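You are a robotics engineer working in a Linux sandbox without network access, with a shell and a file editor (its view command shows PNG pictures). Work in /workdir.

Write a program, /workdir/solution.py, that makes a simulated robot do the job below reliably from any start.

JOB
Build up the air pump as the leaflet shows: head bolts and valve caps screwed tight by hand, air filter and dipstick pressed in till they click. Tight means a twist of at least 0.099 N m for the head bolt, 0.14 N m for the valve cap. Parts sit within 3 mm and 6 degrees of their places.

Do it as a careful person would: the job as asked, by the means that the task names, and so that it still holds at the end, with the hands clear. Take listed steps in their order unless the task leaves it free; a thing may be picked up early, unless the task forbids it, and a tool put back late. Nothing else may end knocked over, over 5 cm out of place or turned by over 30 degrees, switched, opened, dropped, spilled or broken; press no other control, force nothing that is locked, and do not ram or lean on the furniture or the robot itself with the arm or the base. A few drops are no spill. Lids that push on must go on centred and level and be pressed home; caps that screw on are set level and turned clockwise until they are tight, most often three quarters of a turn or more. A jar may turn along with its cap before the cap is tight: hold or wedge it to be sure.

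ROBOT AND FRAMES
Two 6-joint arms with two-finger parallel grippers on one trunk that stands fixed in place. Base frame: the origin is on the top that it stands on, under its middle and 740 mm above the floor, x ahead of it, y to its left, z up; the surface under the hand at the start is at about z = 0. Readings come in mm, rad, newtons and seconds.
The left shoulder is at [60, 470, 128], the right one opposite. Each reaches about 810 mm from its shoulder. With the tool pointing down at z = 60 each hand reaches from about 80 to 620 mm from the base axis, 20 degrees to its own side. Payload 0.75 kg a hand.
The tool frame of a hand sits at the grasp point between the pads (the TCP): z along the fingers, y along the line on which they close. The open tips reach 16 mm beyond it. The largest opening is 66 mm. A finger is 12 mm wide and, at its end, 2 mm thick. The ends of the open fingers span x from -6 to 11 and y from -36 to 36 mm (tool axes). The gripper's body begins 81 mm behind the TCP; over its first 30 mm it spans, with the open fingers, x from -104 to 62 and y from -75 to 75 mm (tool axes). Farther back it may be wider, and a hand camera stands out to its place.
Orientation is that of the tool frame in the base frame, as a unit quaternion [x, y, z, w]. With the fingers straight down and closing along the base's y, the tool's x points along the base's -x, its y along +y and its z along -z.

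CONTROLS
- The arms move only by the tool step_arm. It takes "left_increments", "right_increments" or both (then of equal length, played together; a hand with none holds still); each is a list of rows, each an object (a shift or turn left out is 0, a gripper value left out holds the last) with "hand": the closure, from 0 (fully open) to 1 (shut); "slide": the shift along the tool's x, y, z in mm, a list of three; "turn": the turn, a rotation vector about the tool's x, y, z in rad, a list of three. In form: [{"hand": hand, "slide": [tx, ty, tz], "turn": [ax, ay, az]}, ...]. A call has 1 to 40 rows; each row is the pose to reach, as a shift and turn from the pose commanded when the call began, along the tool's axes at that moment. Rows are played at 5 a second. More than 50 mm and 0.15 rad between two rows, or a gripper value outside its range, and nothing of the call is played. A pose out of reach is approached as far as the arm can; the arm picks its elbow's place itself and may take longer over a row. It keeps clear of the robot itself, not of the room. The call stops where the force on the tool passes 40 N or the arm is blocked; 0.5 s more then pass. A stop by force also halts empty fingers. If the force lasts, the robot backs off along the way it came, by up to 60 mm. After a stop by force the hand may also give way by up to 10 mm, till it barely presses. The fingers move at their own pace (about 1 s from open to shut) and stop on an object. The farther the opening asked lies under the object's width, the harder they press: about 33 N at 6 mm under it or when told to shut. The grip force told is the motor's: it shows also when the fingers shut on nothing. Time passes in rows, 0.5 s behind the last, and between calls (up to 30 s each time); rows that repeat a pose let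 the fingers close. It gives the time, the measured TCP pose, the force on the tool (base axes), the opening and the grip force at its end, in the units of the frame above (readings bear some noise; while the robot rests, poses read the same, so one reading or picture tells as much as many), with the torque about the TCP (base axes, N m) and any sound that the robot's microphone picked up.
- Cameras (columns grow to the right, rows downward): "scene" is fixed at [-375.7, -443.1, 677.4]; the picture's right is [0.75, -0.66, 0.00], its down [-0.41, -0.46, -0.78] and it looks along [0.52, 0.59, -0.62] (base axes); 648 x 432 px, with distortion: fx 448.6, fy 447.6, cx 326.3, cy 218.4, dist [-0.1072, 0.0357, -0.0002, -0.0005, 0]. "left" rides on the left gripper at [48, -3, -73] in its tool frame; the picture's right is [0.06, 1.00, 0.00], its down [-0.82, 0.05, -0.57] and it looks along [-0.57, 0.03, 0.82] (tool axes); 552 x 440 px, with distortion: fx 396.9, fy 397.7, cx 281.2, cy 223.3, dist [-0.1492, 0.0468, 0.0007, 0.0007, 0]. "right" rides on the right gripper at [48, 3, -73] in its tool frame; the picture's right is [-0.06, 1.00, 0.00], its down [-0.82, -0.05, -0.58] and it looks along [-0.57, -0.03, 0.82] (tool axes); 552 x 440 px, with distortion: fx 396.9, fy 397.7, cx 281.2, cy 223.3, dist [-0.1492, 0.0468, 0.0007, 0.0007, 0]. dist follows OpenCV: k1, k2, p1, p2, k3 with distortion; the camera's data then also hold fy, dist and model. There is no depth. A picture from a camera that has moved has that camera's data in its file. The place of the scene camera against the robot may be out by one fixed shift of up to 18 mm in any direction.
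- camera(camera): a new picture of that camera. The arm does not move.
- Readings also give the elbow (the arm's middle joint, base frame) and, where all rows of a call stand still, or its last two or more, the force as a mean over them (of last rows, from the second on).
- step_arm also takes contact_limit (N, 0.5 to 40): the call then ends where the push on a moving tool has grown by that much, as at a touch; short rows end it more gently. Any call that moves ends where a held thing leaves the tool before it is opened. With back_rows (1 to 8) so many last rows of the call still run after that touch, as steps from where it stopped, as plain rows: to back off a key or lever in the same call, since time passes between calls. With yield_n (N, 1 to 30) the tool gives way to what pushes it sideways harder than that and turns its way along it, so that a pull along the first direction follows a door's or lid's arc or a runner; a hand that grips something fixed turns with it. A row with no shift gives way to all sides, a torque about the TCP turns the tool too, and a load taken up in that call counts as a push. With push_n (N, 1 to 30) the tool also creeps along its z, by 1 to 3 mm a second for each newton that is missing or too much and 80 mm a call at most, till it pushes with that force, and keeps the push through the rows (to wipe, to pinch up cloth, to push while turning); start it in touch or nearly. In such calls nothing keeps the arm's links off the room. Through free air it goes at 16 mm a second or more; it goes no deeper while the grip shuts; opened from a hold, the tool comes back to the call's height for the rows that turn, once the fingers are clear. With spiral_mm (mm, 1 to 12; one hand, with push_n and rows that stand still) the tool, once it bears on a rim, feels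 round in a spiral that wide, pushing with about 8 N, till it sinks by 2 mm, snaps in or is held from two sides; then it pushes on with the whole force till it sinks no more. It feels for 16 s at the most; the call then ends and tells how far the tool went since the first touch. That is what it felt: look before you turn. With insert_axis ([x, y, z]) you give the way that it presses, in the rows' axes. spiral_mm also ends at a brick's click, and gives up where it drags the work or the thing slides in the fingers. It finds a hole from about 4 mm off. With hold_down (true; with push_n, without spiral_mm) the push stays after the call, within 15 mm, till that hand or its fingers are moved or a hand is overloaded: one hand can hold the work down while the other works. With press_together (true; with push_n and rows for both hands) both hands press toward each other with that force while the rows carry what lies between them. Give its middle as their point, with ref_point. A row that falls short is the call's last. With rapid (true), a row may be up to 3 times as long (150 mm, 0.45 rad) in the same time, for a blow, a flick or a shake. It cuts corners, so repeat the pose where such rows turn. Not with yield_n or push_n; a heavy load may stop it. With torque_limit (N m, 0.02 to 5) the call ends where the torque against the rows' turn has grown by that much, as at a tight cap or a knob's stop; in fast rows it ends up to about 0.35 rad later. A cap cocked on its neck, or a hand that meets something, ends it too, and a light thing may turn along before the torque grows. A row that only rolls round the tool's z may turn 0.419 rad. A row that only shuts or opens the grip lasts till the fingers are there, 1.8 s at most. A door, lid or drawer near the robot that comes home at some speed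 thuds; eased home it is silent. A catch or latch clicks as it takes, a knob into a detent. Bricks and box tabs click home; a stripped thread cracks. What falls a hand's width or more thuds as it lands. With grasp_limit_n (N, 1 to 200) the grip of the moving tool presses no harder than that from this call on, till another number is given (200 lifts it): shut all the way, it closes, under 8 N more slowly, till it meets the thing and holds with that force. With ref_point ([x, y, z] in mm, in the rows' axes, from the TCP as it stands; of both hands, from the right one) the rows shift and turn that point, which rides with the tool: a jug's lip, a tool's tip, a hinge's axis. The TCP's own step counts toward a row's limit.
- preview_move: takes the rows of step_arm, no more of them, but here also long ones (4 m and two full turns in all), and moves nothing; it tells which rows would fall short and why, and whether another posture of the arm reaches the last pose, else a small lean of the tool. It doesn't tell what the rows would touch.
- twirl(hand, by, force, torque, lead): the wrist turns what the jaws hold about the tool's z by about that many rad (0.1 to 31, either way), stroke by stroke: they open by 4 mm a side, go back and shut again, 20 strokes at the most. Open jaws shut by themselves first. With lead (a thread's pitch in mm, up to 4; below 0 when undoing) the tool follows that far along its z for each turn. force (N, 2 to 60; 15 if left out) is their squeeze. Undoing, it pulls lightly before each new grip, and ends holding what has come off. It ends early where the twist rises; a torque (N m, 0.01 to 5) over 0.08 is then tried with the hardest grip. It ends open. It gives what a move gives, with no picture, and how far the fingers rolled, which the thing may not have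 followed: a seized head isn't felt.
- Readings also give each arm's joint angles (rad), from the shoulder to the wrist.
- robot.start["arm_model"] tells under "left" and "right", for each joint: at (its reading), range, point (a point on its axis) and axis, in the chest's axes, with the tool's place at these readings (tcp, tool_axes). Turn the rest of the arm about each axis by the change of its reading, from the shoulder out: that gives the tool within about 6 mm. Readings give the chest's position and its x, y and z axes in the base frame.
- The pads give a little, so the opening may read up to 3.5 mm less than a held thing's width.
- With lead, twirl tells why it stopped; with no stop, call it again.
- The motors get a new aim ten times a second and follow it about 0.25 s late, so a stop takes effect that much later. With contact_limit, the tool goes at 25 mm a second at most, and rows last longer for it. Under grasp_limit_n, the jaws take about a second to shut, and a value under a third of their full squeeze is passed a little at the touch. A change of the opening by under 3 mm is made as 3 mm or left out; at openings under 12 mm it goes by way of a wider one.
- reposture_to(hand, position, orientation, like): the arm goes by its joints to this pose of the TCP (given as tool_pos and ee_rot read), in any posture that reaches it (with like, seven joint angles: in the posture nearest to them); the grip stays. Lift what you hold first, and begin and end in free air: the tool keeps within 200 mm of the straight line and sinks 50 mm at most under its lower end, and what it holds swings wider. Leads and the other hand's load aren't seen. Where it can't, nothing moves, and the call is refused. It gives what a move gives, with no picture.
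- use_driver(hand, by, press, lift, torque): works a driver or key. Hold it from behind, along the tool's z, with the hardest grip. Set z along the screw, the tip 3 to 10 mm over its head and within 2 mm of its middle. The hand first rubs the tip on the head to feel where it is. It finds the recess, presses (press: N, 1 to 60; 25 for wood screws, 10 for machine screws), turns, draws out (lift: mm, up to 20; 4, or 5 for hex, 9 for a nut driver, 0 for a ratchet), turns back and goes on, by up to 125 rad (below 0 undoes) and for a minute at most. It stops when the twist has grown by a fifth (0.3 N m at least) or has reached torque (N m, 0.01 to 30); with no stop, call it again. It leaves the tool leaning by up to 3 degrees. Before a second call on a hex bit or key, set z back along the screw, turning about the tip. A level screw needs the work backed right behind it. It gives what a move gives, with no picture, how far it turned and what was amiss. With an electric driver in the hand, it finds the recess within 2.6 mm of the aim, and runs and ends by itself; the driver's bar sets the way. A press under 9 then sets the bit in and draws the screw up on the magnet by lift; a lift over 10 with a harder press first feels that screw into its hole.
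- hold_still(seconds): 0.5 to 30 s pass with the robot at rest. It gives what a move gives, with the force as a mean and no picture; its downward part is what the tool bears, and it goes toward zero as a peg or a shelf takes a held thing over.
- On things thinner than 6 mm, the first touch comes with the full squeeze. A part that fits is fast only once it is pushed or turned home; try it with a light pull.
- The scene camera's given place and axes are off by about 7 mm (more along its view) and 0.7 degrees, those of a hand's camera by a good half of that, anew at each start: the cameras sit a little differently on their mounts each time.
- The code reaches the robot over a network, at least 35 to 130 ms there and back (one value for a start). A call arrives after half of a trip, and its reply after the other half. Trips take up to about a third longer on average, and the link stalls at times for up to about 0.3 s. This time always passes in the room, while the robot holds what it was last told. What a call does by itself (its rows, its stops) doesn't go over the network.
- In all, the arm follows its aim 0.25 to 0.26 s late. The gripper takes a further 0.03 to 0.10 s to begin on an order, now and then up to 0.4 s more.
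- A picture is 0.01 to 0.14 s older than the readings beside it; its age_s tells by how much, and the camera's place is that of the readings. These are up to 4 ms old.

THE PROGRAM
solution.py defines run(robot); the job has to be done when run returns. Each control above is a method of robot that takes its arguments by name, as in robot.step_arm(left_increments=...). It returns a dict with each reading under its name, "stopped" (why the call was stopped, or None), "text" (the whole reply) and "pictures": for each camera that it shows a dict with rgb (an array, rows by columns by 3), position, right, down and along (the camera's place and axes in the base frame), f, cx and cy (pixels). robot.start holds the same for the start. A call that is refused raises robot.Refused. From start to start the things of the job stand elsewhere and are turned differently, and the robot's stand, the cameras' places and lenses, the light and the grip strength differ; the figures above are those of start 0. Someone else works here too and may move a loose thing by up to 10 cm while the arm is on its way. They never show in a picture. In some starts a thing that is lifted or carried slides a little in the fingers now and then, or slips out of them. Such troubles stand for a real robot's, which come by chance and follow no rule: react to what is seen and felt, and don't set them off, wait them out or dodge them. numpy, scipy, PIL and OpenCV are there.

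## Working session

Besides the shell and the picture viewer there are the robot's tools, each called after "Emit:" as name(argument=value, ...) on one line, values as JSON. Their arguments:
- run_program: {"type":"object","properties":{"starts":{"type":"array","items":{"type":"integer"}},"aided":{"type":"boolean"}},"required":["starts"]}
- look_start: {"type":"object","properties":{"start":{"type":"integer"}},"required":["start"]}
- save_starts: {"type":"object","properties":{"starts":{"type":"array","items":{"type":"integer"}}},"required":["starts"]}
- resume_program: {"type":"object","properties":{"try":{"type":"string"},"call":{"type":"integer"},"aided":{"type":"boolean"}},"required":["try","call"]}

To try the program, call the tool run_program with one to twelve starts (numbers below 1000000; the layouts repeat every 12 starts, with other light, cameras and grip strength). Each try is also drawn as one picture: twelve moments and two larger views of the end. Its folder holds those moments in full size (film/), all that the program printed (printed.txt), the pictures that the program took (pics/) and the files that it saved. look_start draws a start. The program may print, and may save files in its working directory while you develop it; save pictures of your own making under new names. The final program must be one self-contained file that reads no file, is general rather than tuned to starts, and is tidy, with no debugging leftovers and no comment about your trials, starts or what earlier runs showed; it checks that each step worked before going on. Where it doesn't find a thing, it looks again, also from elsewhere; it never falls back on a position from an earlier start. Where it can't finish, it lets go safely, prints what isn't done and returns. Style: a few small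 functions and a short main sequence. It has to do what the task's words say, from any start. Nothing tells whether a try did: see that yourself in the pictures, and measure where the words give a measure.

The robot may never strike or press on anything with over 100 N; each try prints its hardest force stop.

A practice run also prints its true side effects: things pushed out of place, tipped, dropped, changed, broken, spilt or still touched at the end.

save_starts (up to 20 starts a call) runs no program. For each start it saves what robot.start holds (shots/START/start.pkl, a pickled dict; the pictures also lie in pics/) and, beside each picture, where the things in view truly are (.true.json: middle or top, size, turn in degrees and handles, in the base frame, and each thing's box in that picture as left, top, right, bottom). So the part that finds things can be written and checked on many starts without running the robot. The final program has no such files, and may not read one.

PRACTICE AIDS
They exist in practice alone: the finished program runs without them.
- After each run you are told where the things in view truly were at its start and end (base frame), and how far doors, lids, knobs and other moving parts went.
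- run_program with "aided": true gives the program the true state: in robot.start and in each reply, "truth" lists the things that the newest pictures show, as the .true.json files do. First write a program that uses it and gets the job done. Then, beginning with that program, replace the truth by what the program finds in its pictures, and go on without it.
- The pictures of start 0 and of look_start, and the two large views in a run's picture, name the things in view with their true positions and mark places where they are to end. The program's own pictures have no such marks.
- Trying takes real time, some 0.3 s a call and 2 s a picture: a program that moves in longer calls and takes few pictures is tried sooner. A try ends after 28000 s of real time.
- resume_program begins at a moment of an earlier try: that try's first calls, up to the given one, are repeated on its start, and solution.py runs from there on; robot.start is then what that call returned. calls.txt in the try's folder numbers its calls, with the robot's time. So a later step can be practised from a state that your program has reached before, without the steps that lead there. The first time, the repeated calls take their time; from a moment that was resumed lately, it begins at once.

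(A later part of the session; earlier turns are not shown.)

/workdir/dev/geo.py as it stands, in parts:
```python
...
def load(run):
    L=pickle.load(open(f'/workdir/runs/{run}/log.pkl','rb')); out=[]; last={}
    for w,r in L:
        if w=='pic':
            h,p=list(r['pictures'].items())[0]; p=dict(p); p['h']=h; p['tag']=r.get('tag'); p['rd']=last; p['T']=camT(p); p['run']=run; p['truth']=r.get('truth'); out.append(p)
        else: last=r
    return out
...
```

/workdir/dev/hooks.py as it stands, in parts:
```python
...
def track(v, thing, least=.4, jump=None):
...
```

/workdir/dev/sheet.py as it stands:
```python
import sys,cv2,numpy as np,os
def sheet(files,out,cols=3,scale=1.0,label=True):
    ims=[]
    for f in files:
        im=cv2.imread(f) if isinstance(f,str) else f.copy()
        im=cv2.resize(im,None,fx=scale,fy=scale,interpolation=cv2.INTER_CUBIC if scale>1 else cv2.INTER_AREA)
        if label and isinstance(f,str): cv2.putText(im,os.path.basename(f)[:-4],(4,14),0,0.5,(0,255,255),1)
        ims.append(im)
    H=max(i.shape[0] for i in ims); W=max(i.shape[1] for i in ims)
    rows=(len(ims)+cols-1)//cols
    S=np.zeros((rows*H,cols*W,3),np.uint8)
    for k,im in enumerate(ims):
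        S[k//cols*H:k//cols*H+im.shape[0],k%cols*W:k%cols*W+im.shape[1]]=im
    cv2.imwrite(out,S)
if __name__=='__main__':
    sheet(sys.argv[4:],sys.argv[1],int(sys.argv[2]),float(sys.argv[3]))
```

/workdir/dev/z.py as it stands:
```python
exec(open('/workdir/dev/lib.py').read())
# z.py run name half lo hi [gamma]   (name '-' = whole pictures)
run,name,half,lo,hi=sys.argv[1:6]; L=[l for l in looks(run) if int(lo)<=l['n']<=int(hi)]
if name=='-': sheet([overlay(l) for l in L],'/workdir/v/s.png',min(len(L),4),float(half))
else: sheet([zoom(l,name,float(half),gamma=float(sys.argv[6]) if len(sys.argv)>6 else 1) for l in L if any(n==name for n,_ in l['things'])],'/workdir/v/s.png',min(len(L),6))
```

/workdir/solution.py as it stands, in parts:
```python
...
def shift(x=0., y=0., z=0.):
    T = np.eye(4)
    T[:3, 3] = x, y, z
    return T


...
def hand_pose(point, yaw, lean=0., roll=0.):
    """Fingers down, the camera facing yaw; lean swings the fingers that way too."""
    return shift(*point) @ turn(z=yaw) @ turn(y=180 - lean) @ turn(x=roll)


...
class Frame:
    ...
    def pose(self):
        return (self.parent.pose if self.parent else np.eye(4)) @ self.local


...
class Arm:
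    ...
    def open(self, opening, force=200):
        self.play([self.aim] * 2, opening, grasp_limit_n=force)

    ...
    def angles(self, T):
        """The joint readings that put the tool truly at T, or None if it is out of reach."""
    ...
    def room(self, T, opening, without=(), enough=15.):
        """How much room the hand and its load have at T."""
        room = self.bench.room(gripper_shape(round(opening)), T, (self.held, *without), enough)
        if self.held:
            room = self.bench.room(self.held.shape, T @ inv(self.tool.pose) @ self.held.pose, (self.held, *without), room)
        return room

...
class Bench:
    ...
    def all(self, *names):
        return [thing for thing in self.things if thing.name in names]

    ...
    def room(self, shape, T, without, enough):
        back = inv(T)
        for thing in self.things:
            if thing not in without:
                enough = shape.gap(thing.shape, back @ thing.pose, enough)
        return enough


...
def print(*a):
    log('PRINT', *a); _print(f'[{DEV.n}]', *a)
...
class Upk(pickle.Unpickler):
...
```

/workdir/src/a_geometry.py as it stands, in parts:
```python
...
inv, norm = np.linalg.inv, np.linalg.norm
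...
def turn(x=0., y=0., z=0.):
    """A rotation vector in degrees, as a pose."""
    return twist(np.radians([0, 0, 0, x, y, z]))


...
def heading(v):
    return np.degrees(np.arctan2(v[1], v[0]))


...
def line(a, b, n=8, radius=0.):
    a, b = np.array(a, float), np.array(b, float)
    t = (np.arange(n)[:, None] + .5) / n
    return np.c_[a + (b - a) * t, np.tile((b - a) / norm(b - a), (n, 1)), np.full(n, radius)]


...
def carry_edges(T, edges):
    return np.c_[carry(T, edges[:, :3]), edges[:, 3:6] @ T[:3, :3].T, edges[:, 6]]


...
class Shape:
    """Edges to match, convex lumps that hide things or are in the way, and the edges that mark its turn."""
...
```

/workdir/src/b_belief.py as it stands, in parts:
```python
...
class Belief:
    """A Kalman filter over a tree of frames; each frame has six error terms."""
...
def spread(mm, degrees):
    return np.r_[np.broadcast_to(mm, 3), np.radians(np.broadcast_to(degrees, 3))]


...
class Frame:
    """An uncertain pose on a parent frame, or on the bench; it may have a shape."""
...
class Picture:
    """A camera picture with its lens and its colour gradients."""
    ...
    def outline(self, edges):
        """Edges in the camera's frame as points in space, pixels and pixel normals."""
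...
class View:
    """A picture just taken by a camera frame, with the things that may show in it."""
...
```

View /workdir/v/s.png

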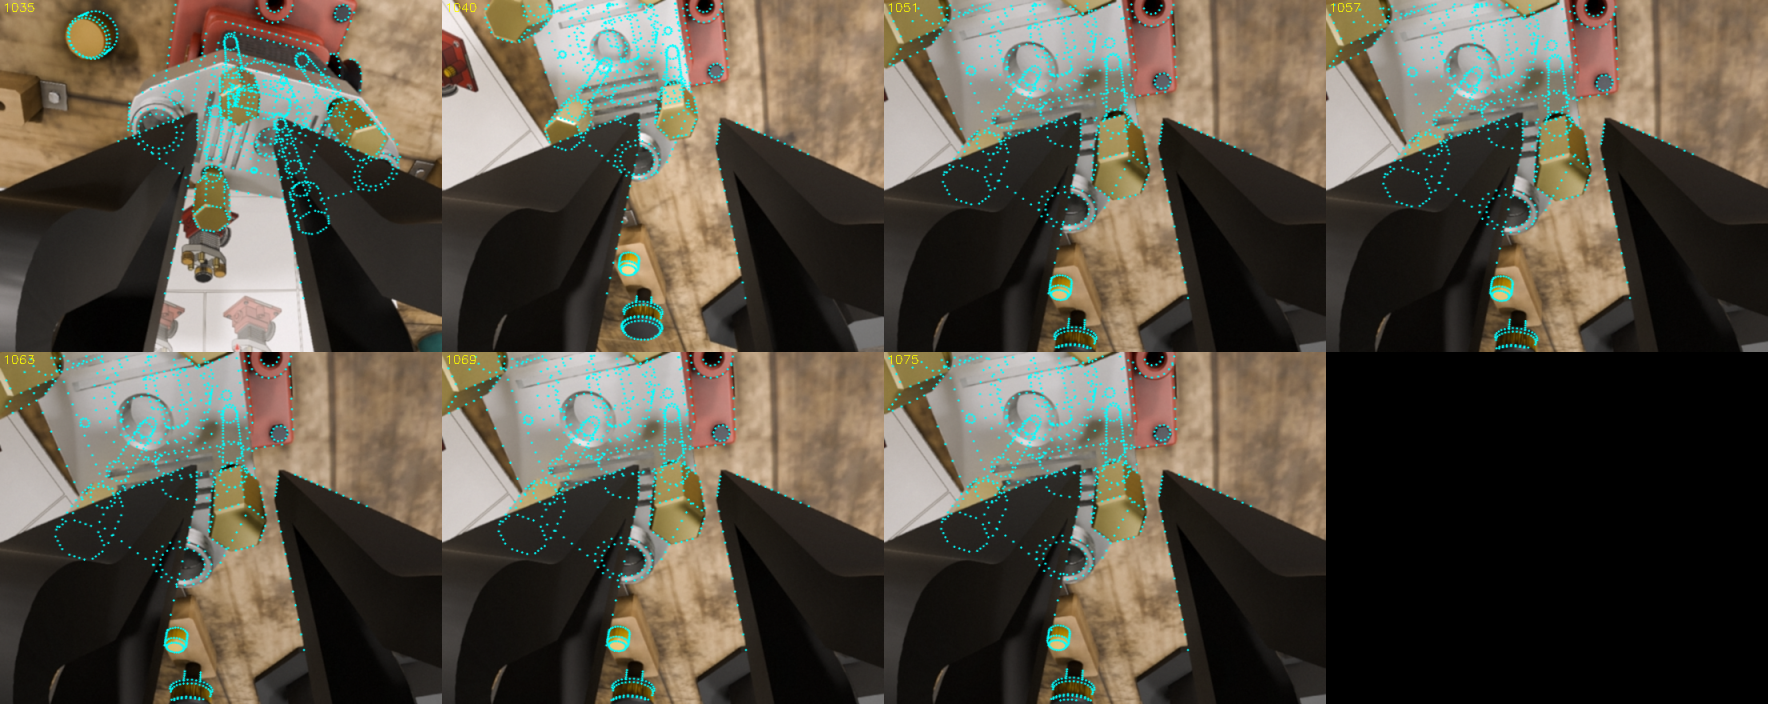

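```bash
cd /workdir; awk -F'[][]' '$2>=268 && $2<=292' runs/028_start7/log.txt | grep -v "track on\|track loose [cvh]" | cut -c1-170; echo; awk -F'[][]' '$2>=305 && $2<=326' runs/028_start7/log.txt | grep -v "track on\|track loose [cvh]" | cut -c1-170; grep -h "CHOICE" runs/028_start0/log.txt | cut -c1-150 | tail -22;  grep -h "PRINT\|clarity\|track loose piston " runs/028_start11/log.txt | grep -v pin| cut -c1-150 | head -24; grep -h "track held" runs/028_start*/log.txt | awk -F'[][]' '{split($4,a," "); d=sqrt(a[1]^2+a[2]^2+a[3]^2); if (d>1.8) print FILENAME, $0}' | cut -c1-150
```

```text
[270] CHOICE right ['15.0/-6/30', '15.0/-6/30', '5.1/11/30', '15.0/12/30']
[272] r 10 tcp [-126.09 -167.85   89.17] z [ 0.42 29.07] yaw 90 lag [-4.36 -0.69 -1.12] F [-0.00  5.00 -1.00] M -0.02 w 65.9 0.0
[273]   track loose piston pin 0.64 moved [-0.03  0.35  0.19] at [ 22.06 -97.71  20.80] r[-90.00  -0.07   0.07]
[275] r 3 tcp [-131.48 -169.93   57.93] z [ 0.06 28.51] yaw 90 lag [0.92 1.36 0.07] F [-0.00 -0.00  2.00] M 0.01 w 65.9 0.1
[276]   track loose piston pin 0.53 moved [-0.56  0.62  0.05] at [ 21.52 -97.09  20.80] r[-90.00   0.19  -0.19]
[277] r 2 tcp [-131.86 -170.61   57.53] z [-0.09 28.35] yaw 90 lag [1.22 2.06 0.47] F [0.00 0.00 1.00] M 0.02 w 25.9 0.0
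[278] r 3 tcp [-130.73 -168.08   47.25] z [ 0.32 28.51] yaw 90 lag [ 0.05 -0.86  0.54] F [-0.00  1.00  2.00] M -0.07 w 25.9 0.1
[279] r 3 tcp [-130.55 -167.50   42.87] z [ 0.45 28.55] yaw 90 lag [ 0.13 -1.34 -0.70] F [0.00 1.00 2.00] M -0.04 w 25.9 0.1
[280] r 3 tcp [-131.12 -167.65   38.92] z [ 0.18 28.73] yaw 90 lag [ 0.79 -1.07 -0.59] F [-0.00  0.00  2.00] M 0.04 w 25.9 0.1
[281] r 3 tcp [-129.80 -167.88   35.64] z [ 0.48 28.89] yaw 90 lag [-0.11 -0.77 -0.29] F [-1.00  0.00  1.00] M -0.08 w 25.9 0.1
[282] r 3 tcp [-129.12 -167.76   33.26] z [ 0.63 28.81] yaw 89 lag [-1.29 -0.87 -0.60] F [0.00 0.00 2.00] M -0.02 w 25.9 0.0
[283]   track loose piston pin 0.41 moved [-0.03  0.17  0.04] at [ 21.50 -97.00  20.80] r[-90.00   0.03  -0.03]
[284] r 1 tcp [-132.83 -167.74   33.31] z [-0.53 28.81] yaw 90 lag [ 1.69  0.38 -0.04] F [-0.00  2.00  0.00] M -0.03 w 25.9 0.2
[285] r 1 tcp [-131.11 -169.49   32.30] z [ 0.09 28.29] yaw 90 lag [1.24 2.00 0.82] F [ 1.00 -2.00  1.00] M 0.02 w 25.9 0.1
[286] r 1 tcp [-131.07 -166.37   33.18] z [ 0.14 28.58] yaw 90 lag [1.31 0.34 0.58] F [-0.00 -3.00  0.00] M 0.02 w 25.9 0.1
[287] r 1 tcp [-130.77 -166.81   32.68] z [ 0.29 28.90] yaw 90 lag [ 1.25 -0.23  1.05] F [ 0.00  4.00 -2.00] M -0.09 w 25.9 0.2
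[288] r 2 tcp [-129.87 -166.99   32.61] z [ 0.13 28.89] yaw 90 lag [ 0.25 -0.03  1.15] F [-1.00  9.00 -3.00] M -0.16 w 17.8 32.6
[289] r 2 tcp [-131.45 -168.24   31.82] z [-0.05 28.84] yaw 90 lag [1.85 1.27 1.95] F [-0.00  3.00 -2.00] M 0.03 w 25.9 0.0
[289] PRINT start_pin: the fingers missed the piston pin
[290] r 1 tcp [-131.75 -168.78   31.25] z [-0.32 28.92] yaw 90 lag [0.30 0.60 0.60] F [0.00 0.00 2.00] M -0.07 w 25.9 0.0
[291] l 1 tcp [ 75.37 350.15 257.74] z [-0.62 -1.77] yaw -30 lag [ 0.90 -1.70  0.90] F [ 2.00 -0.00  3.00] M 0.03 w 65.9 0.1

[307] CHOICE right ['15.0/-6/30', '15.0/-6/30', '5.1/11/30', '15.0/12/30']
[309] r 10 tcp [-126.59 -168.81   89.26] z [ 0.53 29.32] yaw 90 lag [-3.94  0.62 -1.24] F [ 0.00  5.00 -1.00] M -0.04 w 65.9 0.1
[310]   track loose piston pin 0.63 moved [ 0.43 -0.07 -0.18] at [ 21.78 -97.39  20.78] r[-90.00  -0.04   0.04]
[312] r 3 tcp [-130.70 -169.23   57.66] z [ 0.26 28.59] yaw 90 lag [-0.13  1.05  0.46] F [ 1.00 -0.00  2.00] M -0.05 w 65.9 0.1
[313]   track loose piston pin 0.56 moved [-0.20  0.00 -0.03] at [ 21.76 -97.39  20.78] r[-90.00  -0.03   0.03]
[314] r 2 tcp [-131.35 -169.40   57.01] z [ 0.07 28.50] yaw 90 lag [0.67 1.25 1.16] F [-0.00 -1.00  1.00] M 0.00 w 25.9 0.1
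[315] r 3 tcp [-130.97 -169.18   49.14] z [ 0.10 28.55] yaw 90 lag [ 0.41  0.51 -1.67] F [-0.00  0.00  2.00] M -0.06 w 25.9 0.0
[316] r 3 tcp [-130.91 -168.06   42.34] z [ 0.28 28.70] yaw 90 lag [ 1.01 -0.02 -1.29] F [-0.00 -0.00  2.00] M -0.04 w 25.9 0.0
[317] r 3 tcp [-129.74 -167.56   38.39] z [ 0.13 28.80] yaw 90 lag [ 0.11 -0.42 -0.99] F [-0.00 -0.00  1.00] M -0.04 w 25.9 0.1
[318] r 3 tcp [-129.25 -168.31   35.53] z [ 0.03 28.68] yaw 90 lag [-0.75  0.19 -1.09] F [-0.00 -0.00  1.00] M 0.06 w 25.9 0.1
[319] r 3 tcp [-128.92 -168.13   32.83] z [ 0.24 28.44] yaw 90 lag [-1.70 -0.01 -1.02] F [-0.00  1.00  2.00] M -0.03 w 25.9 0.0
[320]   track loose piston pin 0.40 moved [0.22 0.02 0.35] at [ 21.79 -97.41  20.80] r[-90.00  -0.03   0.03]
[321] r 1 tcp [-130.60 -168.84   32.40] z [ 0.37 28.84] yaw 90 lag [0.57 0.95 0.67] F [ 0.00  3.00 -2.00] M 0.04 w 25.9 0.0
[322] r 1 tcp [-132.56 -167.58   33.50] z [-0.52 28.61] yaw 91 lag [1.98 0.31 0.25] F [ 0.00 -1.00 -3.00] M 0.08 w 25.9 0.0
[323] r 1 tcp [-130.74 -168.45   32.98] z [ 0.08 28.61] yaw 90 lag [1.86 0.65 0.45] F [ 0.00  3.00 -2.00] M 0.00 w 25.9 0.1
[324] r 2 tcp [-129.89 -169.11   32.97] z [ 0.29 28.45] yaw 90 lag [0.96 1.25 0.45] F [0.00 4.00 0.00] M -0.06 w 8.4 33.2
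[325] r 3 piston pin [-131.51 -149.07   29.56] z [-0.72 57.30] yaw 90 lag [0.80 0.00 1.20] F [ 1.00 -0.00 -3.00] M 0.06 w 8.4 32.9
[326] r 3 piston pin [-131.04 -148.85   38.51] z [-0.44 57.30] yaw 90 lag [ 0.46 -0.40  0.68] F [-0.00  1.00 -2.00] M -0.03 w 8.4 33.4
[133] CHOICE left ['15.0/-161/10', '15.0/-161/10', '14.8/2/10', '15.0/2/10']
[220] CHOICE right ['15.0/-5/30', '15.0/-5/30', '5.3/11/30', '15.0/13/30']
[320] CHOICE left ['15.0/23/0', '15.0/23/0', '13.9/-13/0', '15.0/-13/0']
[400] CHOICE left ['15.0/-27/0', '15.0/-27/0', '4.2/-12/0', '15.0/-12/0']
[468] CHOICE right ['4.8/-3/14', '15.0/-3/14', '7.4/162/14', '15.0/164/14']
[551] CHOICE right ['15.0/-6/4', '15.0/-6/4', '8.6/-1/4', '15.0/-3/4']
[631] CHOICE right ['13.8/-116/14', '15.0/-116/14', '8.6/158/14', '15.0/156/14']
[713] CHOICE right ['15.0/0/4', '15.0/0/4', '9.5/4/4', '15.0/5/4']
[1201] CHOICE right ['15.0/-7/20', '15.0/-7/20', '5.2/12/20', '15.0/12/20']
[1280] NOCHOICE right 54
[1290] CHOICE right ['15.0/-6/20', '15.0/-6/20', '13.1/14/20', '15.0/14/20']
[1358] CHOICE right ['15.0/2/20', '15.0/2/20', '5.1/11/20', '15.0/11/20']
[1424] CHOICE right ['15.0/-2/0', '15.0/-2/0', '7.9/13/0', '15.0/13/0']
[1476] NOCHOICE right 2880
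[1478] NOCHOICE left 2880
[1488] CHOICE right ['15.0/-2/20', '15.0/-2/20', '7.9/11/20', '15.0/11/20']
[1588] CHOICE right ['0.1/-67/20', '8.9/-67/20', '7.1/-2/20', '15.0/-2/20']
[125]   track loose piston 0.70 moved [-2.58 -1.76  0.61] at [ 28.47 105.51   0.01] r[-0.00  0.00  2.67]
[125]   track loose piston 0.72 moved [-0.01  0.10  0.18] at [ 28.66 105.65   0.02] r[-0.00  0.00  3.09]
[129]   track loose piston 0.06 moved [0.00 0.00 0.00] at [ 28.66 105.65   0.02] r[-0.00  0.00  3.09]
[131]   clarity [0.09, 0.11, 0.07, 0.08, 0.08, 0.05, 0.07, 0.05, 0.05, 0.03, 0.03, 0.04, 0.06, 0.06, 0.07, 0.05, 0.06, 0.04, 0.05, 0.07, 0.09, 0.07, 0
[133]   track loose piston 0.04 moved [0.00 0.00 0.00] at [ 28.66 105.65   0.02] r[-0.00  0.00  3.09]
[135]   clarity [0.03, 0.02, 0.04, 0.05, 0.06, 0.07, 0.04, 0.02, 0.04, 0.06, 0.05, 0.05, 0.04, 0.05, 0.05, 0.04, 0.06, 0.06, 0.06, 0.09, 0.09, 0.09, 0
[138]   track loose piston 0.04 moved [0.00 0.00 0.00] at [ 28.66 105.65   0.02] r[-0.00  0.00  3.09]
[140]   clarity [0.02, 0.03, 0.03, 0.04, 0.03, 0.02, 0.05, 0.03, 0.03, 0.07, 0.06, 0.07, 0.08, 0.05, 0.03, 0.04, 0.05, 0.06, 0.03, 0.04, 0.04, 0.05, 0
[143]   track loose piston 0.03 moved [0.00 0.00 0.00] at [ 28.66 105.65   0.02] r[-0.00  0.00  3.09]
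[143] PRINT fit_piston: the piston's bore does not show
[143]   clarity [0.02, 0.02, 0.03, 0.06, 0.04, 0.04, 0.02, 0.03, 0.03, 0.03, 0.03, 0.02, 0.05, 0.04, 0.05, 0.04, 0.05, 0.11, 0.08, 0.07, 0.1, 0.08, 0.
[149]   track loose piston 0.11 moved [0.00 0.00 0.00] at [ 28.66 105.65   0.02] r[-0.00  0.00  3.09]
[153]   track loose piston 0.12 moved [0.00 0.00 0.00] at [ 28.66 105.65   0.02] r[-0.00  0.00  3.09]
[153] PRINT fit_piston: the piston is not where it was
[218]   track loose piston 0.59 moved [-0.01 -0.11  0.03] at [ 77.11 182.34   0.00] r[-0.00 -0.00  0.04]
[218]   track loose piston 0.58 moved [-0.00  0.01  0.01] at [ 76.99 182.44   0.00] r[-0.00 -0.00  0.12]
[222]   track loose piston 0.69 moved [0.10 0.16 0.51] at [ 77.04 182.45   0.03] r[-0.00  0.00  0.38]
[222]   track loose piston 0.76 moved [0.01 0.12 0.23] at [ 77.05 182.47   0.05] r[  0.00   0.00 154.25]
[227]   clarity [0.36, 0.38, 0.4, 0.39, 0.46, 0.56, 0.56, 0.36, 0.25, 0.23, 0.21, 0.14, 0.09, 0.11, 0.13, 0.08, 0.07, 0.1, 0.08, 0.05, 0.08, 0.05, 0.0
[229]   track loose piston 0.75 moved [-0.56 -0.41  0.25] at [ 77.01 182.46   0.05] r[  0.00   0.00 154.25]
[232]   track loose piston 0.77 moved [0.19 0.10 0.08] at [ 77.02 182.46   0.05] r[  0.00   0.00 154.18]
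[240]   track loose piston 0.78 moved [-0.10 -0.07  0.37] at [ 77.02 182.45   0.06] r[ -0.00   0.00 154.11]
[402]   clarity [0.03, 0.78]
[908] PRINT screw_bolt: row 1 steps farther than a row can; nothing moved
- [256]   track held piston pin 0.64 moved [-0.24  1.70 -1.15] at [-11.55   0.23  22.13] r[ 46.00 -47.97 -82.21]
- [280]   track held piston pin 0.59 moved [ 0.24 -1.70  1.20] at [-10.67  -0.04  20.24] r[ 46.29 -47.38 -82.53]
- [578]   track held head bolt 0.72 moved [-0.11  2.01  0.49] at [ 8.81  0.48 94.48] r[  88.47 -153.30   -1.96]
- [735]   track held head bolt 0.68 moved [0.22 2.44 0.46] at [ 8.67  0.21 94.30] r[  87.90 -153.74   -2.21]
- [1576]   track held valve cap 0.54 moved [ 0.00  1.50 -1.07] at [ 6.92 -0.33 28.02] r[  97.70 -129.49  -18.85]
- [807]   track held head bolt 0.80 moved [-1.53  1.83  0.32] at [ 2.00  1.83 95.02] r[  90.10 -155.72    2.08]
- [2380]   track held valve 0.59 moved [ 0.10 -1.75  0.70] at [ 9.18 -0.26 23.55] r[  93.87 -121.70  -25.97]
- [2407]   track held valve 0.67 moved [-0.05  1.90  0.26] at [ 7.50 -0.26 24.45] r[  98.42 -127.72  -19.71]
- [734]   track held head bolt 0.62 moved [2.35 0.55 0.25] at [-18.04   1.83  92.29] r[ 83.65 145.69   8.17]
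```

```bash
cd /workdir; cat dev/lib.py | head -30; cat > dev/t21.py <<'E'
exec(open('/workdir/dev/lib.py').read())
import os
os.chdir('/tmp')
S={'__name__':'sol'}
exec(open('/workdir/solution.py').read(),S); S['DEV']=None
globals().update({k:v for k,v in S.items() if not k.startswith('__')})
bench=Upk(open('/workdir/runs/028_start0/state_1470_17.pkl','rb')).load()
cap=max(bench.all('valve cap'),key=lambda c:c.pose[0,3]); print(cap.pose[:3,3])
for arm in bench.arms:
  for lean in (-20,-10,0,10,20,30,40):
    row=[]
    for yaw in range(0,360,30):
        T=shift(*cap.pose[:3,3])@hand_pose((0,0,16),yaw,lean)@shift(-3.5,0,-12)
        row.append(f"{arm.room(T,38,[cap]):5.0f}{' ' if arm.angles(T) is not None else 'x'}")
    print(arm.side,lean,''.join(row))
E
python3 dev/t21.py
```

```text
import sys,pickle,json,glob,time,os
for _f in sorted(glob.glob('/workdir/src/*.py')): exec(compile(open(_f).read(),_f,'exec'))
np.set_printoptions(linewidth=200,precision=2,suppress=True)
sys.path.insert(0,'/workdir/dev')
from sheet import sheet
def load_pic(f):
    d=json.load(open(f[:-4]+'.json')); d['rgb']=cv2.imread(f)[...,::-1].copy(); return Picture(d)
def looks(run):
    L=pickle.load(open(f'/workdir/runs/{run}/looks.pkl','rb'))
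    fs=sorted([f for f in glob.glob(f'/workdir/runs/{run}/pics/*.png') if 'scene' not in f],key=lambda f:int(os.path.basename(f).split('_')[0]))[-len(L):]
    for l,f in zip(L,fs): l['file']=f; assert l['side'] in os.path.basename(f),(l['n'],f)
    return L
def crop(pic,cam,point,half,size=250,edges=None,T=None,shape=None):
    P=carry(inv(cam),[point]); uv=pic.project(P)[0]; r=half*400/P[0,2]; k=size/2/r
    M=np.array([[-k,0,size/2+k*uv[0]],[0,-k,size/2+k*uv[1]]])
    im=cv2.warpAffine(pic.rgb[...,::-1],M,(size,size),flags=cv2.INTER_CUBIC)
    if shape is not None:
        pts,px,_=pic.outline(carry_edges(inv(cam)@T,shape.edges)); B=inv(inv(cam)@T)
        for p in px[~shape.hides(B[:3,3],carry(B,pts))]: cv2.circle(im,tuple(int(round(c*4)) for c in M@np.r_[p,1]),4,(255,255,0),-1,cv2.LINE_AA,2)
    return im
def overlay(l,names=None,k=1):
    pic=load_pic(l['file']); im=cv2.resize(pic.rgb[...,::-1],None,fx=k,fy=k,interpolation=cv2.INTER_CUBIC)
    for n,T in l['things']:
        sh=SHAPES.get(n) if n else finger_shape(l['opening'])
        if not len(sh.edges) or (names is not None and n not in names): continue
        R=inv(l['cam'])@T; pts,px,_=pic.outline(carry_edges(R,sh.edges)); ok=pic.inside(pts,px)&~sh.hides(inv(R)[:3,3],carry(inv(R),pts))
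        for p in px[ok]: cv2.circle(im,tuple(int(round(c)) for c in ((p+.5)*k-.5)*4),3,(255,255,0),-1,cv2.LINE_AA,2)
    cv2.putText(im,str(l['n']),(3,14),0,.5,(0,255,255)); return im
def zoom(l,name,half,size=300,near=None,gamma=1):
    c=[T for n,T in l['things'] if n==name]Traceback (most recent call last):
  File "/workdir/dev/t21.py", line 8, in <module>
    cap=max(bench.all('valve cap'),key=lambda c:c.pose[0,3]); print(cap.pose[:3,3])
                                                              ~~~~~^^^^^^^^^^^^^^^^
  File "<string>", line 1433, in print
  File "<string>", line 1430, in log
AttributeError: 'NoneType' object has no attribute 'n'
```

```bash
cd /workdir; cat > dev/st.py <<'E'
import os,sys,builtins
os.chdir('/tmp')
S={'__name__':'sol'}
exec(open('/workdir/solution.py').read(),S)
class _D: n=0; bench=None
S['DEV']=_D; S['log']=lambda *a:None
globals().update({k:v for k,v in S.items() if not k.startswith('__') and k!='print'})
def state(run,call):
    import glob
    b=Upk(open(glob.glob(f'/workdir/runs/{run}/state_{call}_*.pkl')[0],'rb')).load(); _D.bench=b; return b
E
sed -i '1,7d' dev/t21.py; sed -i "1i exec(open('/workdir/dev/st.py').read()); bench=state('028_start0',1470)" dev/t21.py; python3 dev/t21.py
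```

```text
[244.97 -33.31   0.04]
right -20   -60   -64   -42   -25   -22   -22    -6    -9    -7   -25   -42   -64 
right -10   -55   -56   -32   -22   -16   -18    -1    -7   -12x  -22   -32   -56 
right 0   -44   -41   -23   -20   -19   -14    -8    -5   -19x  -20   -23   -41 
right 10   -19   -18   -15   -22   -28   -20   -25   -20   -28x  -22   -15   -18 
right 20    -0    -9   -10   -24   -38   -34   -40   -34   -38x  -24   -10    -1 
right 30   -13   -15    -5   -27   -47   -50   -58   -50   -47x  -27   -14   -15 
right 40   -20   -13    -1   -31   -58   -64   -68   -64   -58x  -31x  -20   -27 
left -20   -60   -64   -42   -25   -22   -22    -6    -9    -7   -25x  -42x  -64x
left -10   -55   -56   -32   -22   -16   -18    -1    -7   -12   -22   -32   -56 
left 0   -44   -41   -23   -20   -19x  -14    -8    -5   -19   -20   -23   -41 
left 10   -19   -18   -15   -22   -28x  -20   -25   -20   -28   -22   -15   -18 
left 20    -0    -9   -10   -24x  -38x  -34   -40   -34   -38   -24   -10    -1 
left 30   -13   -15    -5x  -27x  -47x  -50x  -58   -50   -47   -27   -14   -15 
left 40   -20   -13    -1x  -31x  -58x  -64x  -68x  -64   -58   -31   -20   -27 
```

```bash
cd /workdir; ls shots | tr '\n' ' '; python3 - <<'E'
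import json,glob
for s in range(12):
    seen={}
    for f in glob.glob(f'/workdir/shots/{s}/pics/*.true.json'):
        d=json.load(open(f)); d=d if isinstance(d,list) else d.get('things',d)
        for o in d: seen[(o['name'],tuple(o.get('centre',[0])))]=o
    L=[o for (n,c),o in seen.items() if n=='leaflet']
    far=sorted([(c[0],c[1],n) for (n,c),o in seen.items() if n in('valve cap','brass valve','valve spring','piston','cylinder barrel','cylinder head')])[-2:]
    print(s,[{k:v for k,v in o.items() if k not in('box','name')} for o in L][:1],far)
E
```

```text
0 1 10 11 2 3 4 5 6 7 8 9 0 [] [(148.0, 226.0, 'cylinder head'), (244.0, -33.0, 'valve cap')]
1 [] [(145.0, -107.0, 'valve spring'), (245.0, -46.0, 'valve cap')]
2 [] [(141.0, -201.0, 'valve cap'), (164.0, -50.0, 'valve cap')]
3 [] [(156.0, -151.0, 'valve cap'), (246.0, -27.0, 'valve cap')]
4 [] [(147.0, -129.0, 'valve cap'), (203.0, -52.0, 'valve cap')]
5 [] [(152.0, -86.0, 'valve cap'), (255.0, -46.0, 'valve cap')]
6 [{'centre': [387.0, 4.0, 133.0], 'size': [420.0, 193.0, 265.0], 'yaw': -98.0, 'tilt': 0, 'foot_top_z': [0.0, 265.0]}] [(131.0, -248.0, 'brass valve'), (146.0, 224.0, 'cylinder head')]
7 [] [(148.0, 238.0, 'cylinder head'), (154.0, -67.0, 'valve cap')]
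8 [] [(123.0, -127.0, 'valve cap'), (137.0, 233.0, 'cylinder head')]
9 [] [(123.0, 259.0, 'cylinder head'), (168.0, -50.0, 'valve cap')]
10 [{'centre': [426.0, 76.0, 133.0], 'size': [420.0, 193.0, 265.0], 'yaw': -89.0, 'tilt': 0, 'foot_top_z': [0.0, 265.0]}] [(134.0, -251.0, 'brass valve'), (144.0, -117.0, 'valve cap')]
11 [] [(132.0, 112.0, 'cylinder head'), (145.0, -288.0, 'valve cap')]
```

```bash
cd /workdir; python3 dev/z.py 028_start0 - 0.8 75 125; python3 -c "
import cv2; im=cv2.imread('/workdir/v/s.png'); print(im.shape)"
```

```text
(1408, 1768, 3)
```

View /workdir/v/s.png

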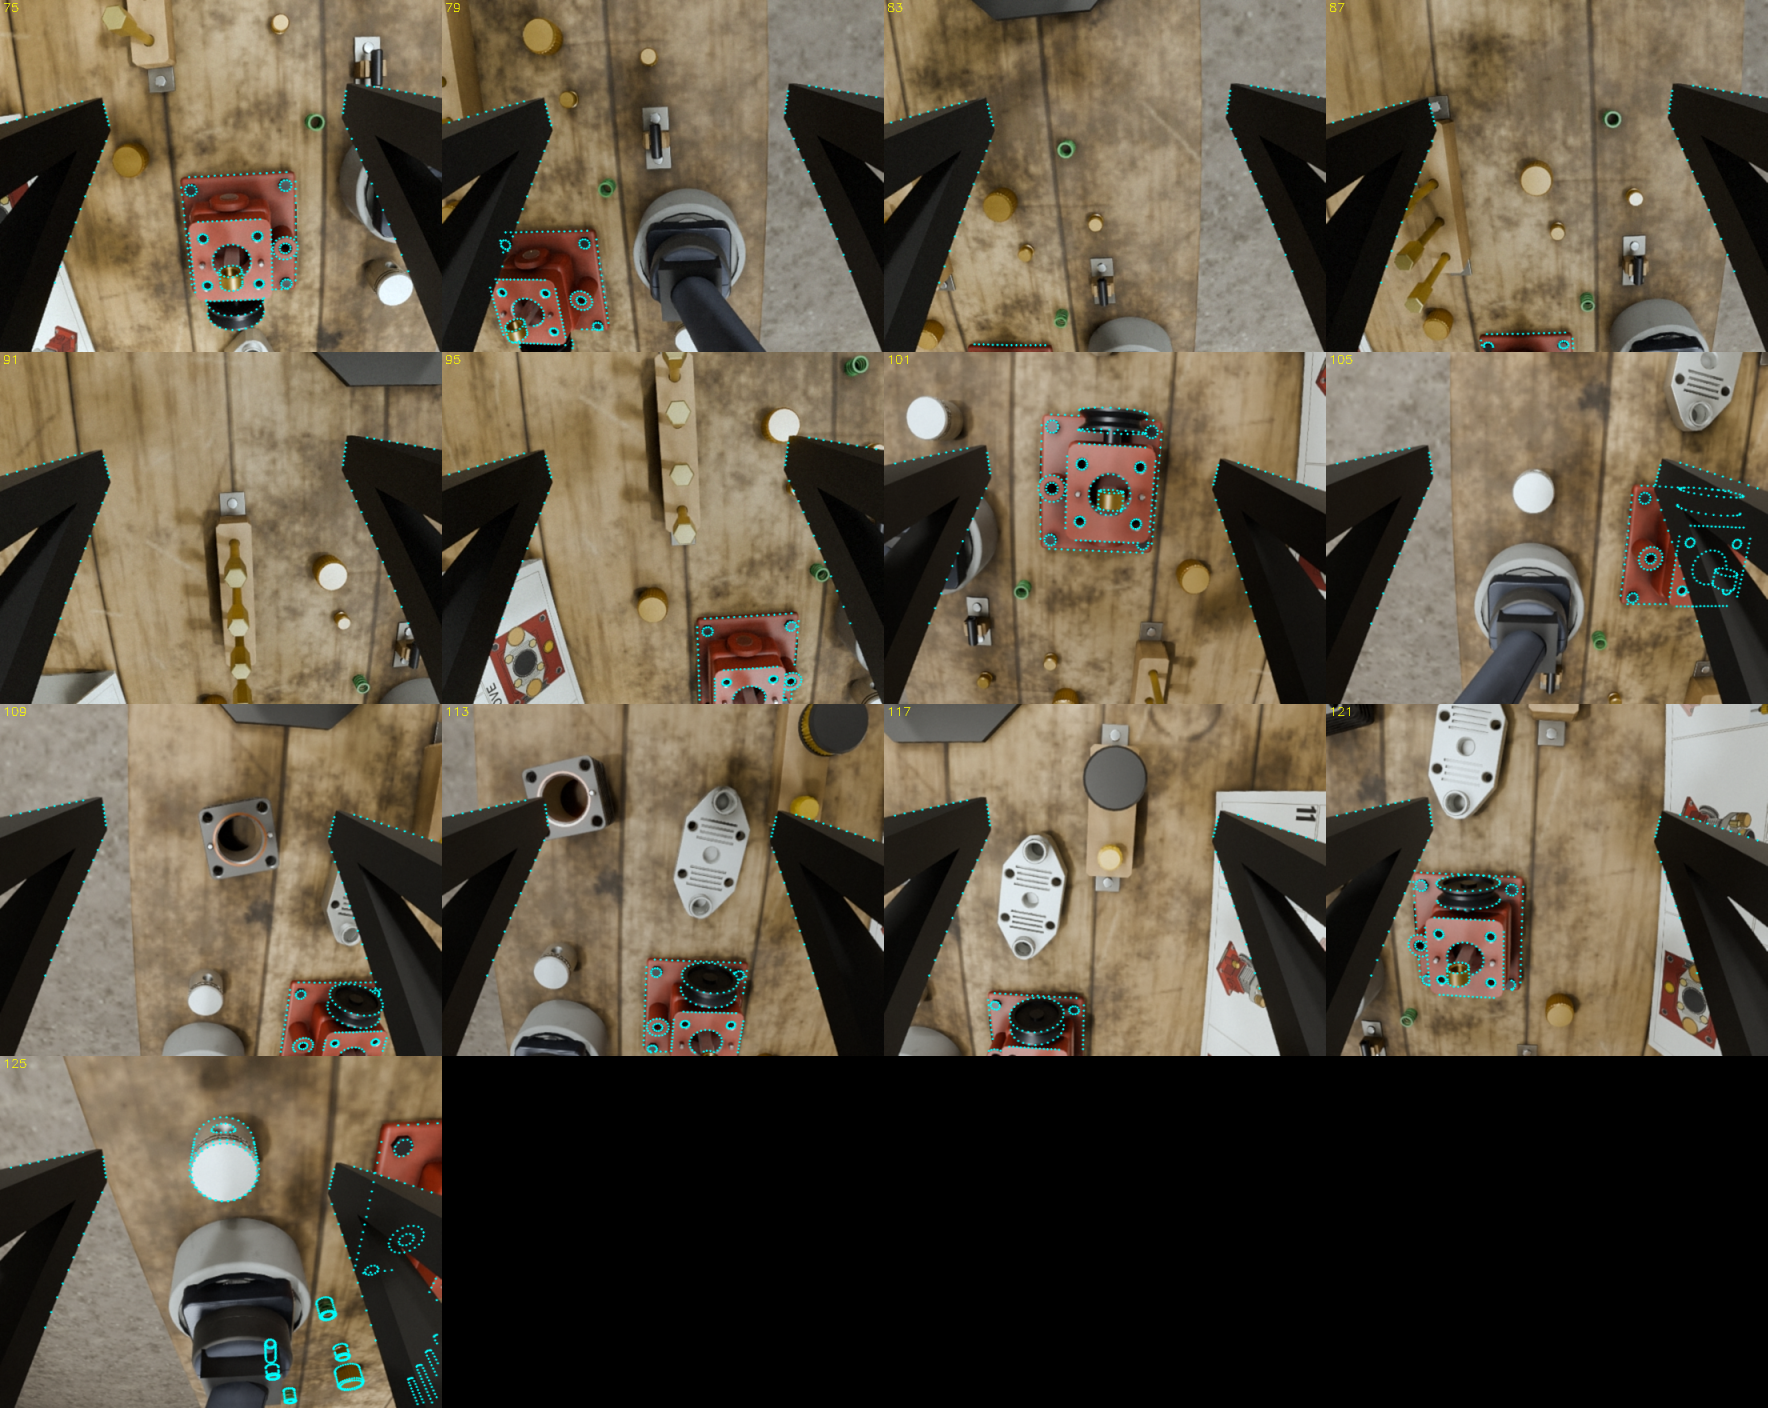

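```bash
cd /workdir; cat > dev/t22.py <<'E'
exec(open('/workdir/dev/lib.py').read())
TR={0:(430,133,-85),3:(439,27,-77),7:(382,19,-79),11:(396,-30,-102),6:(387,4,-98),10:(426,76,-89)}
def leaf():
    c=[(-96.5,-210,0),(-96.5,210,0),(0,210,265),(0,-210,265)]
    return Shape([line(a,b,30) for a,b in zip(c,c[1:]+c[:1])],[np.array(c+[(96.5,-210,0),(96.5,210,0)],float)])
sh=leaf(); ims=[]
for s in range(12):
    st=pickle.load(open(f'/workdir/shots/{s}/start.pkl','rb')); pic=Picture(st['pictures']['scene'])
    b=Belief(); cam=Frame(b,None,pic.read_pose,spread(12,.7)); T=shift(410,50)
    f=Frame(b,None,T,spread((40,80,.1),(.05,.05,9))); f.shape=sh
    v=View(pic,cam,[f]); t=time.time(); ok=v.track(f,.3); m=v.match
    print(s,pic.read_pose[:3,3],ok,round(m,2),f.pose[:2,3],round(heading(f.pose[:,0])-90),TR.get(s),np.sqrt(b.cov.diagonal()[6:8]),round(time.time()-t,1))
    im=pic.rgb[...,::-1].copy()
    for T,cp,col in ((f.pose,cam.pose,(255,255,0)),)+(((shift(*TR[s][:2])@turn(z=TR[s][2]+90),pic.read_pose,(0,0,255)),) if s in TR else ()):
        for p in pic.outline(carry_edges(inv(cp)@T,sh.edges))[1]: cv2.circle(im,tuple(int(round(c)) for c in p),1,col,-1)
    ims.append(im)
sheet(ims,'/workdir/v/s.png',3,.9)
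E
python3 dev/t22.py
```

```text
0 [-375.7 -443.1  677.4] True 0.49 [441.19 123.68] -85 (430, 133, -85) [14.64 16.04] 0.5
1 [-163.8 -412.3  827. ] True 0.35 [426.69  62.2 ] -103 None [15.43 14.37] 0.4
2 [-348.6 -470.6  685.8] True 0.35 [509.9   87.89] -101 None [16.17 15.51] 0.6
3 [-93.1 -21.1 990.6] True 0.49 [448.77  30.78] -77 (439, 27, -77) [13.34 16.15] 0.5
4 [-115.   -74.4  989.2] True 0.47 [480.16 -19.54] -89 None [13.63 16.53] 0.5
5 [-79.4  -7.4 992. ] True 0.48 [444.86  71.18] -85 None [13.33 16.05] 0.5
6 [-141.  -128.6  954.8] True 0.69 [395.25  -0.64] -98 (387, 4, -98) [12.98 14.21] 0.5
7 [-101.1  -98.   994.8] True 0.5 [405.55  27.59] -79 (382, 19, -79) [13.2 16.1] 0.5
8 [-152.  -126.3  946. ] True 0.53 [408.07  99.66] -96 None [13.96 15.23] 0.6
9 [-107.   122.9  995.7] True 0.66 [432.72   9.59] -81 None [13.94 14.73] 0.5
10 [ -98.4 -100.6  979.8] True 0.56 [434.8   81.62] -88 (426, 76, -89) [13.95 15.35] 0.5
11 [-160.1 -181.2  968.1] True 0.59 [403.7  -36.04] -102 (396, -30, -102) [14.09 14.27] 0.5
```

View /workdir/v/s.png

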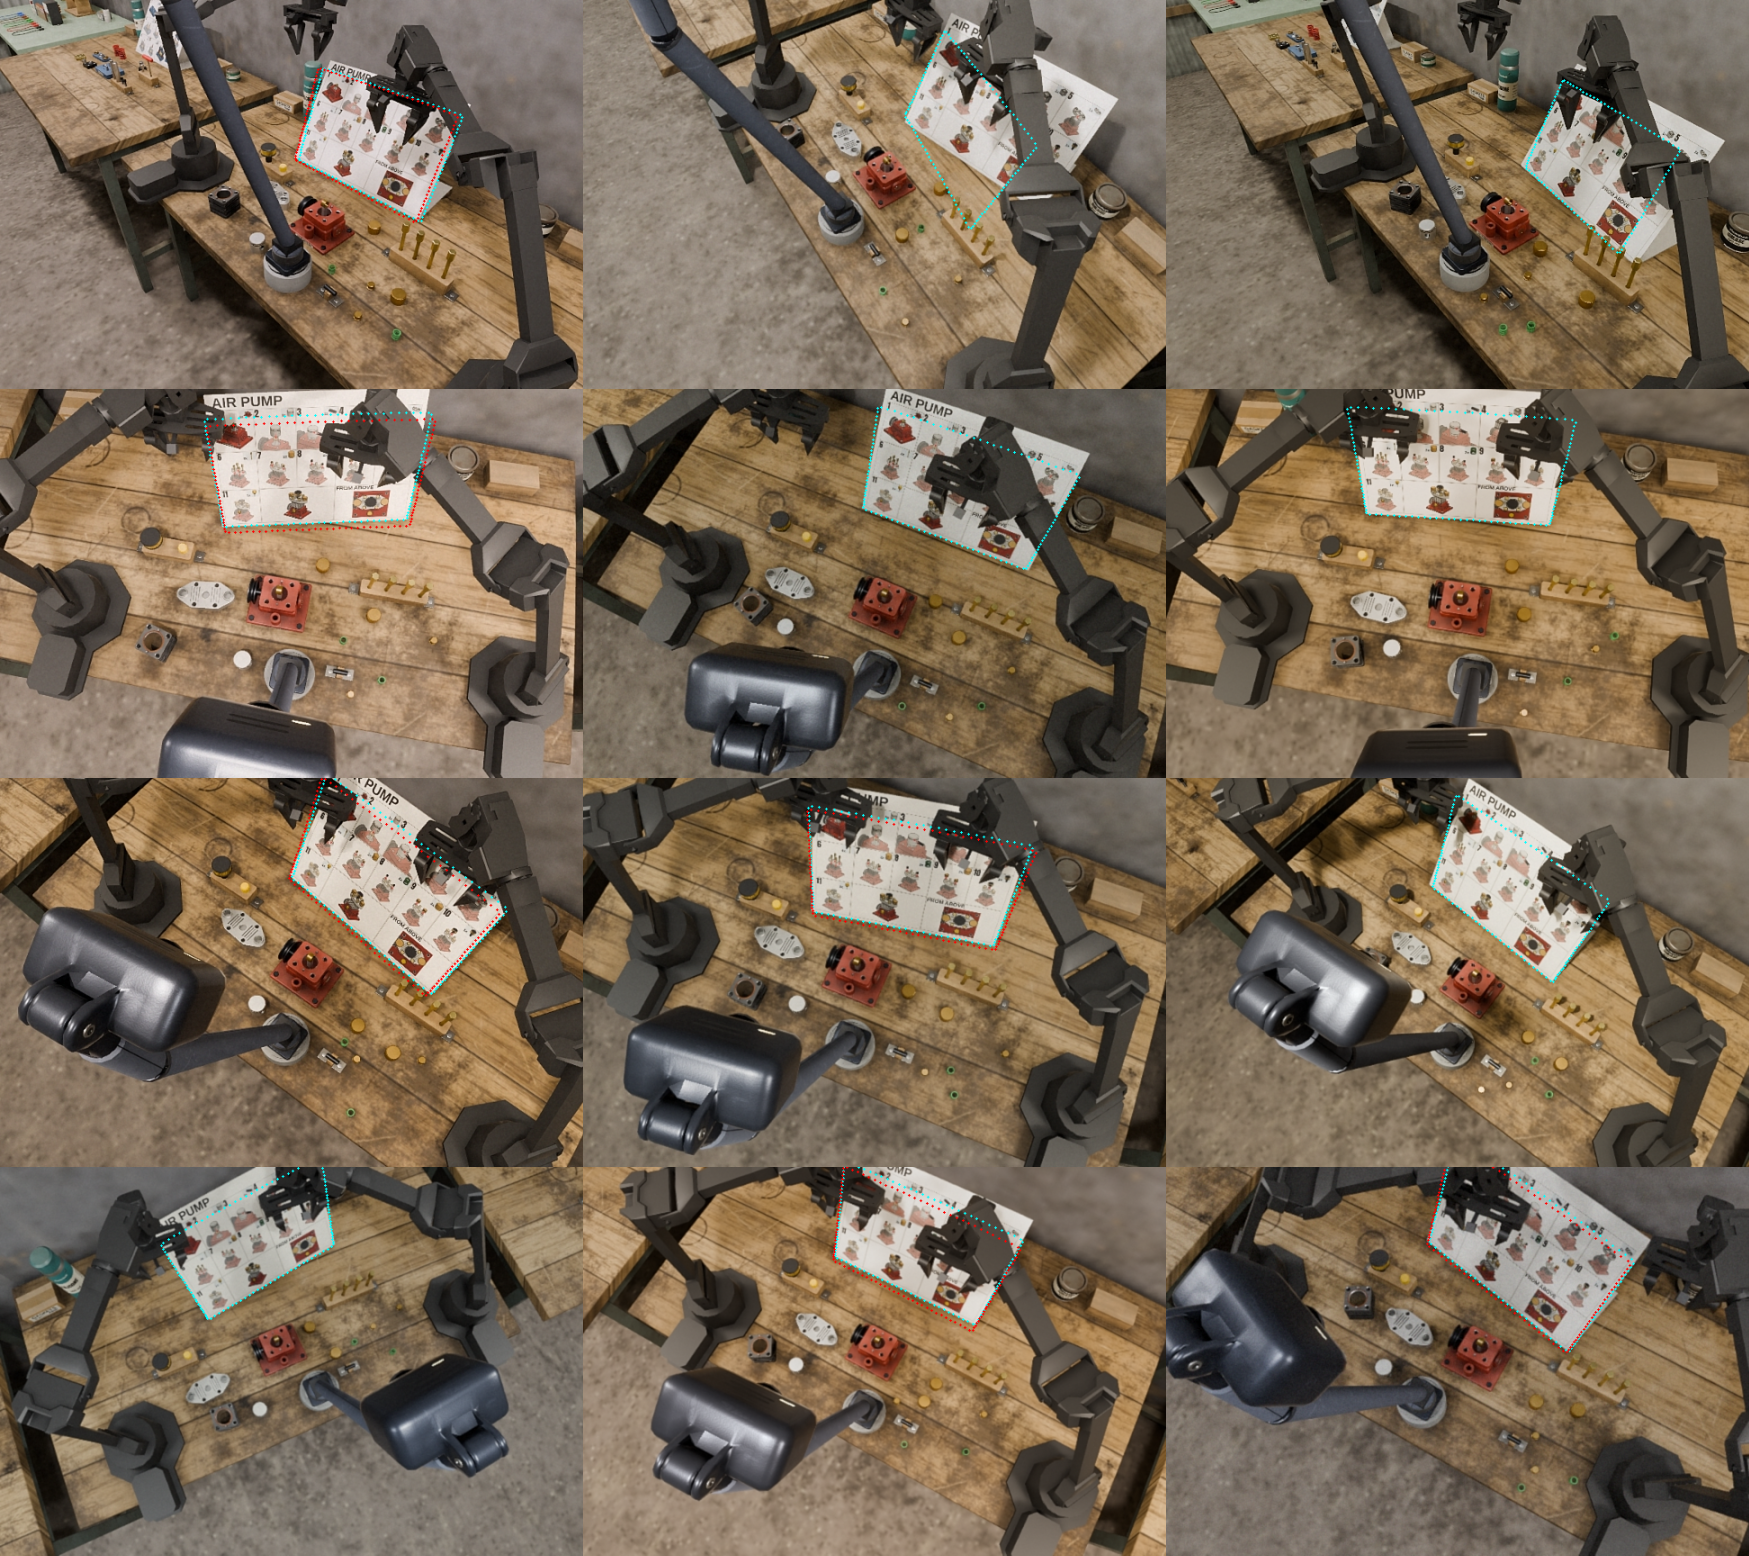

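```bash
cd /workdir; sed -i 's/(0,210,265),(0,-210,265)/(37,210,265),(37,-210,265)/' dev/t22.py; python3 dev/t22.py; ls runs/028_start0/film | head -20
```

```text
0 [-375.7 -443.1  677.4] True 0.65 [430.85 120.87] -84 (430, 133, -85) [14.19 15.89] 0.5
1 [-163.8 -412.3  827. ] True 0.55 [461.32   0.38] -76 None [13.85 15.36] 0.4
2 [-348.6 -470.6  685.8] True 0.48 [495.26  84.34] -100 None [15.34 15.24] 0.5
3 [-93.1 -21.1 990.6] True 0.55 [440.76  39.91] -77 (439, 27, -77) [13.34 15.18] 0.5
4 [-115.   -74.4  989.2] True 0.69 [449.13 -38.8 ] -88 None [13.12 15.35] 0.5
5 [-79.4  -7.4 992. ] True 0.51 [436.13  74.  ] -85 None [14.26 16.44] 0.5
6 [-141.  -128.6  954.8] True 0.66 [386.77  -4.35] -97 (387, 4, -98) [13.84 14.61] 0.5
7 [-101.1  -98.   994.8] True 0.58 [394.76  27.11] -79 (382, 19, -79) [13.49 15.6 ] 0.5
8 [-152.  -126.3  946. ] True 0.51 [389.25  78.13] -97 None [14.43 14.74] 0.5
9 [-107.   122.9  995.7] True 0.68 [425.57  12.7 ] -81 None [14.22 14.93] 0.5
10 [ -98.4 -100.6  979.8] True 0.62 [428.21  79.19] -88 (426, 76, -89) [14.65 15.  ] 0.5
11 [-160.1 -181.2  968.1] True 0.65 [392.85 -33.26] -102 (396, -30, -102) [14.89 14.28] 0.4
00_0s.png
01_76s.png
02_177s.png
03_343s.png
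04_648s.png
05_894s.png
06_1223s.png
07_1669s.png
08_2279s.png
09_2661s.png
10_3108s.png
11_3491s.png
```

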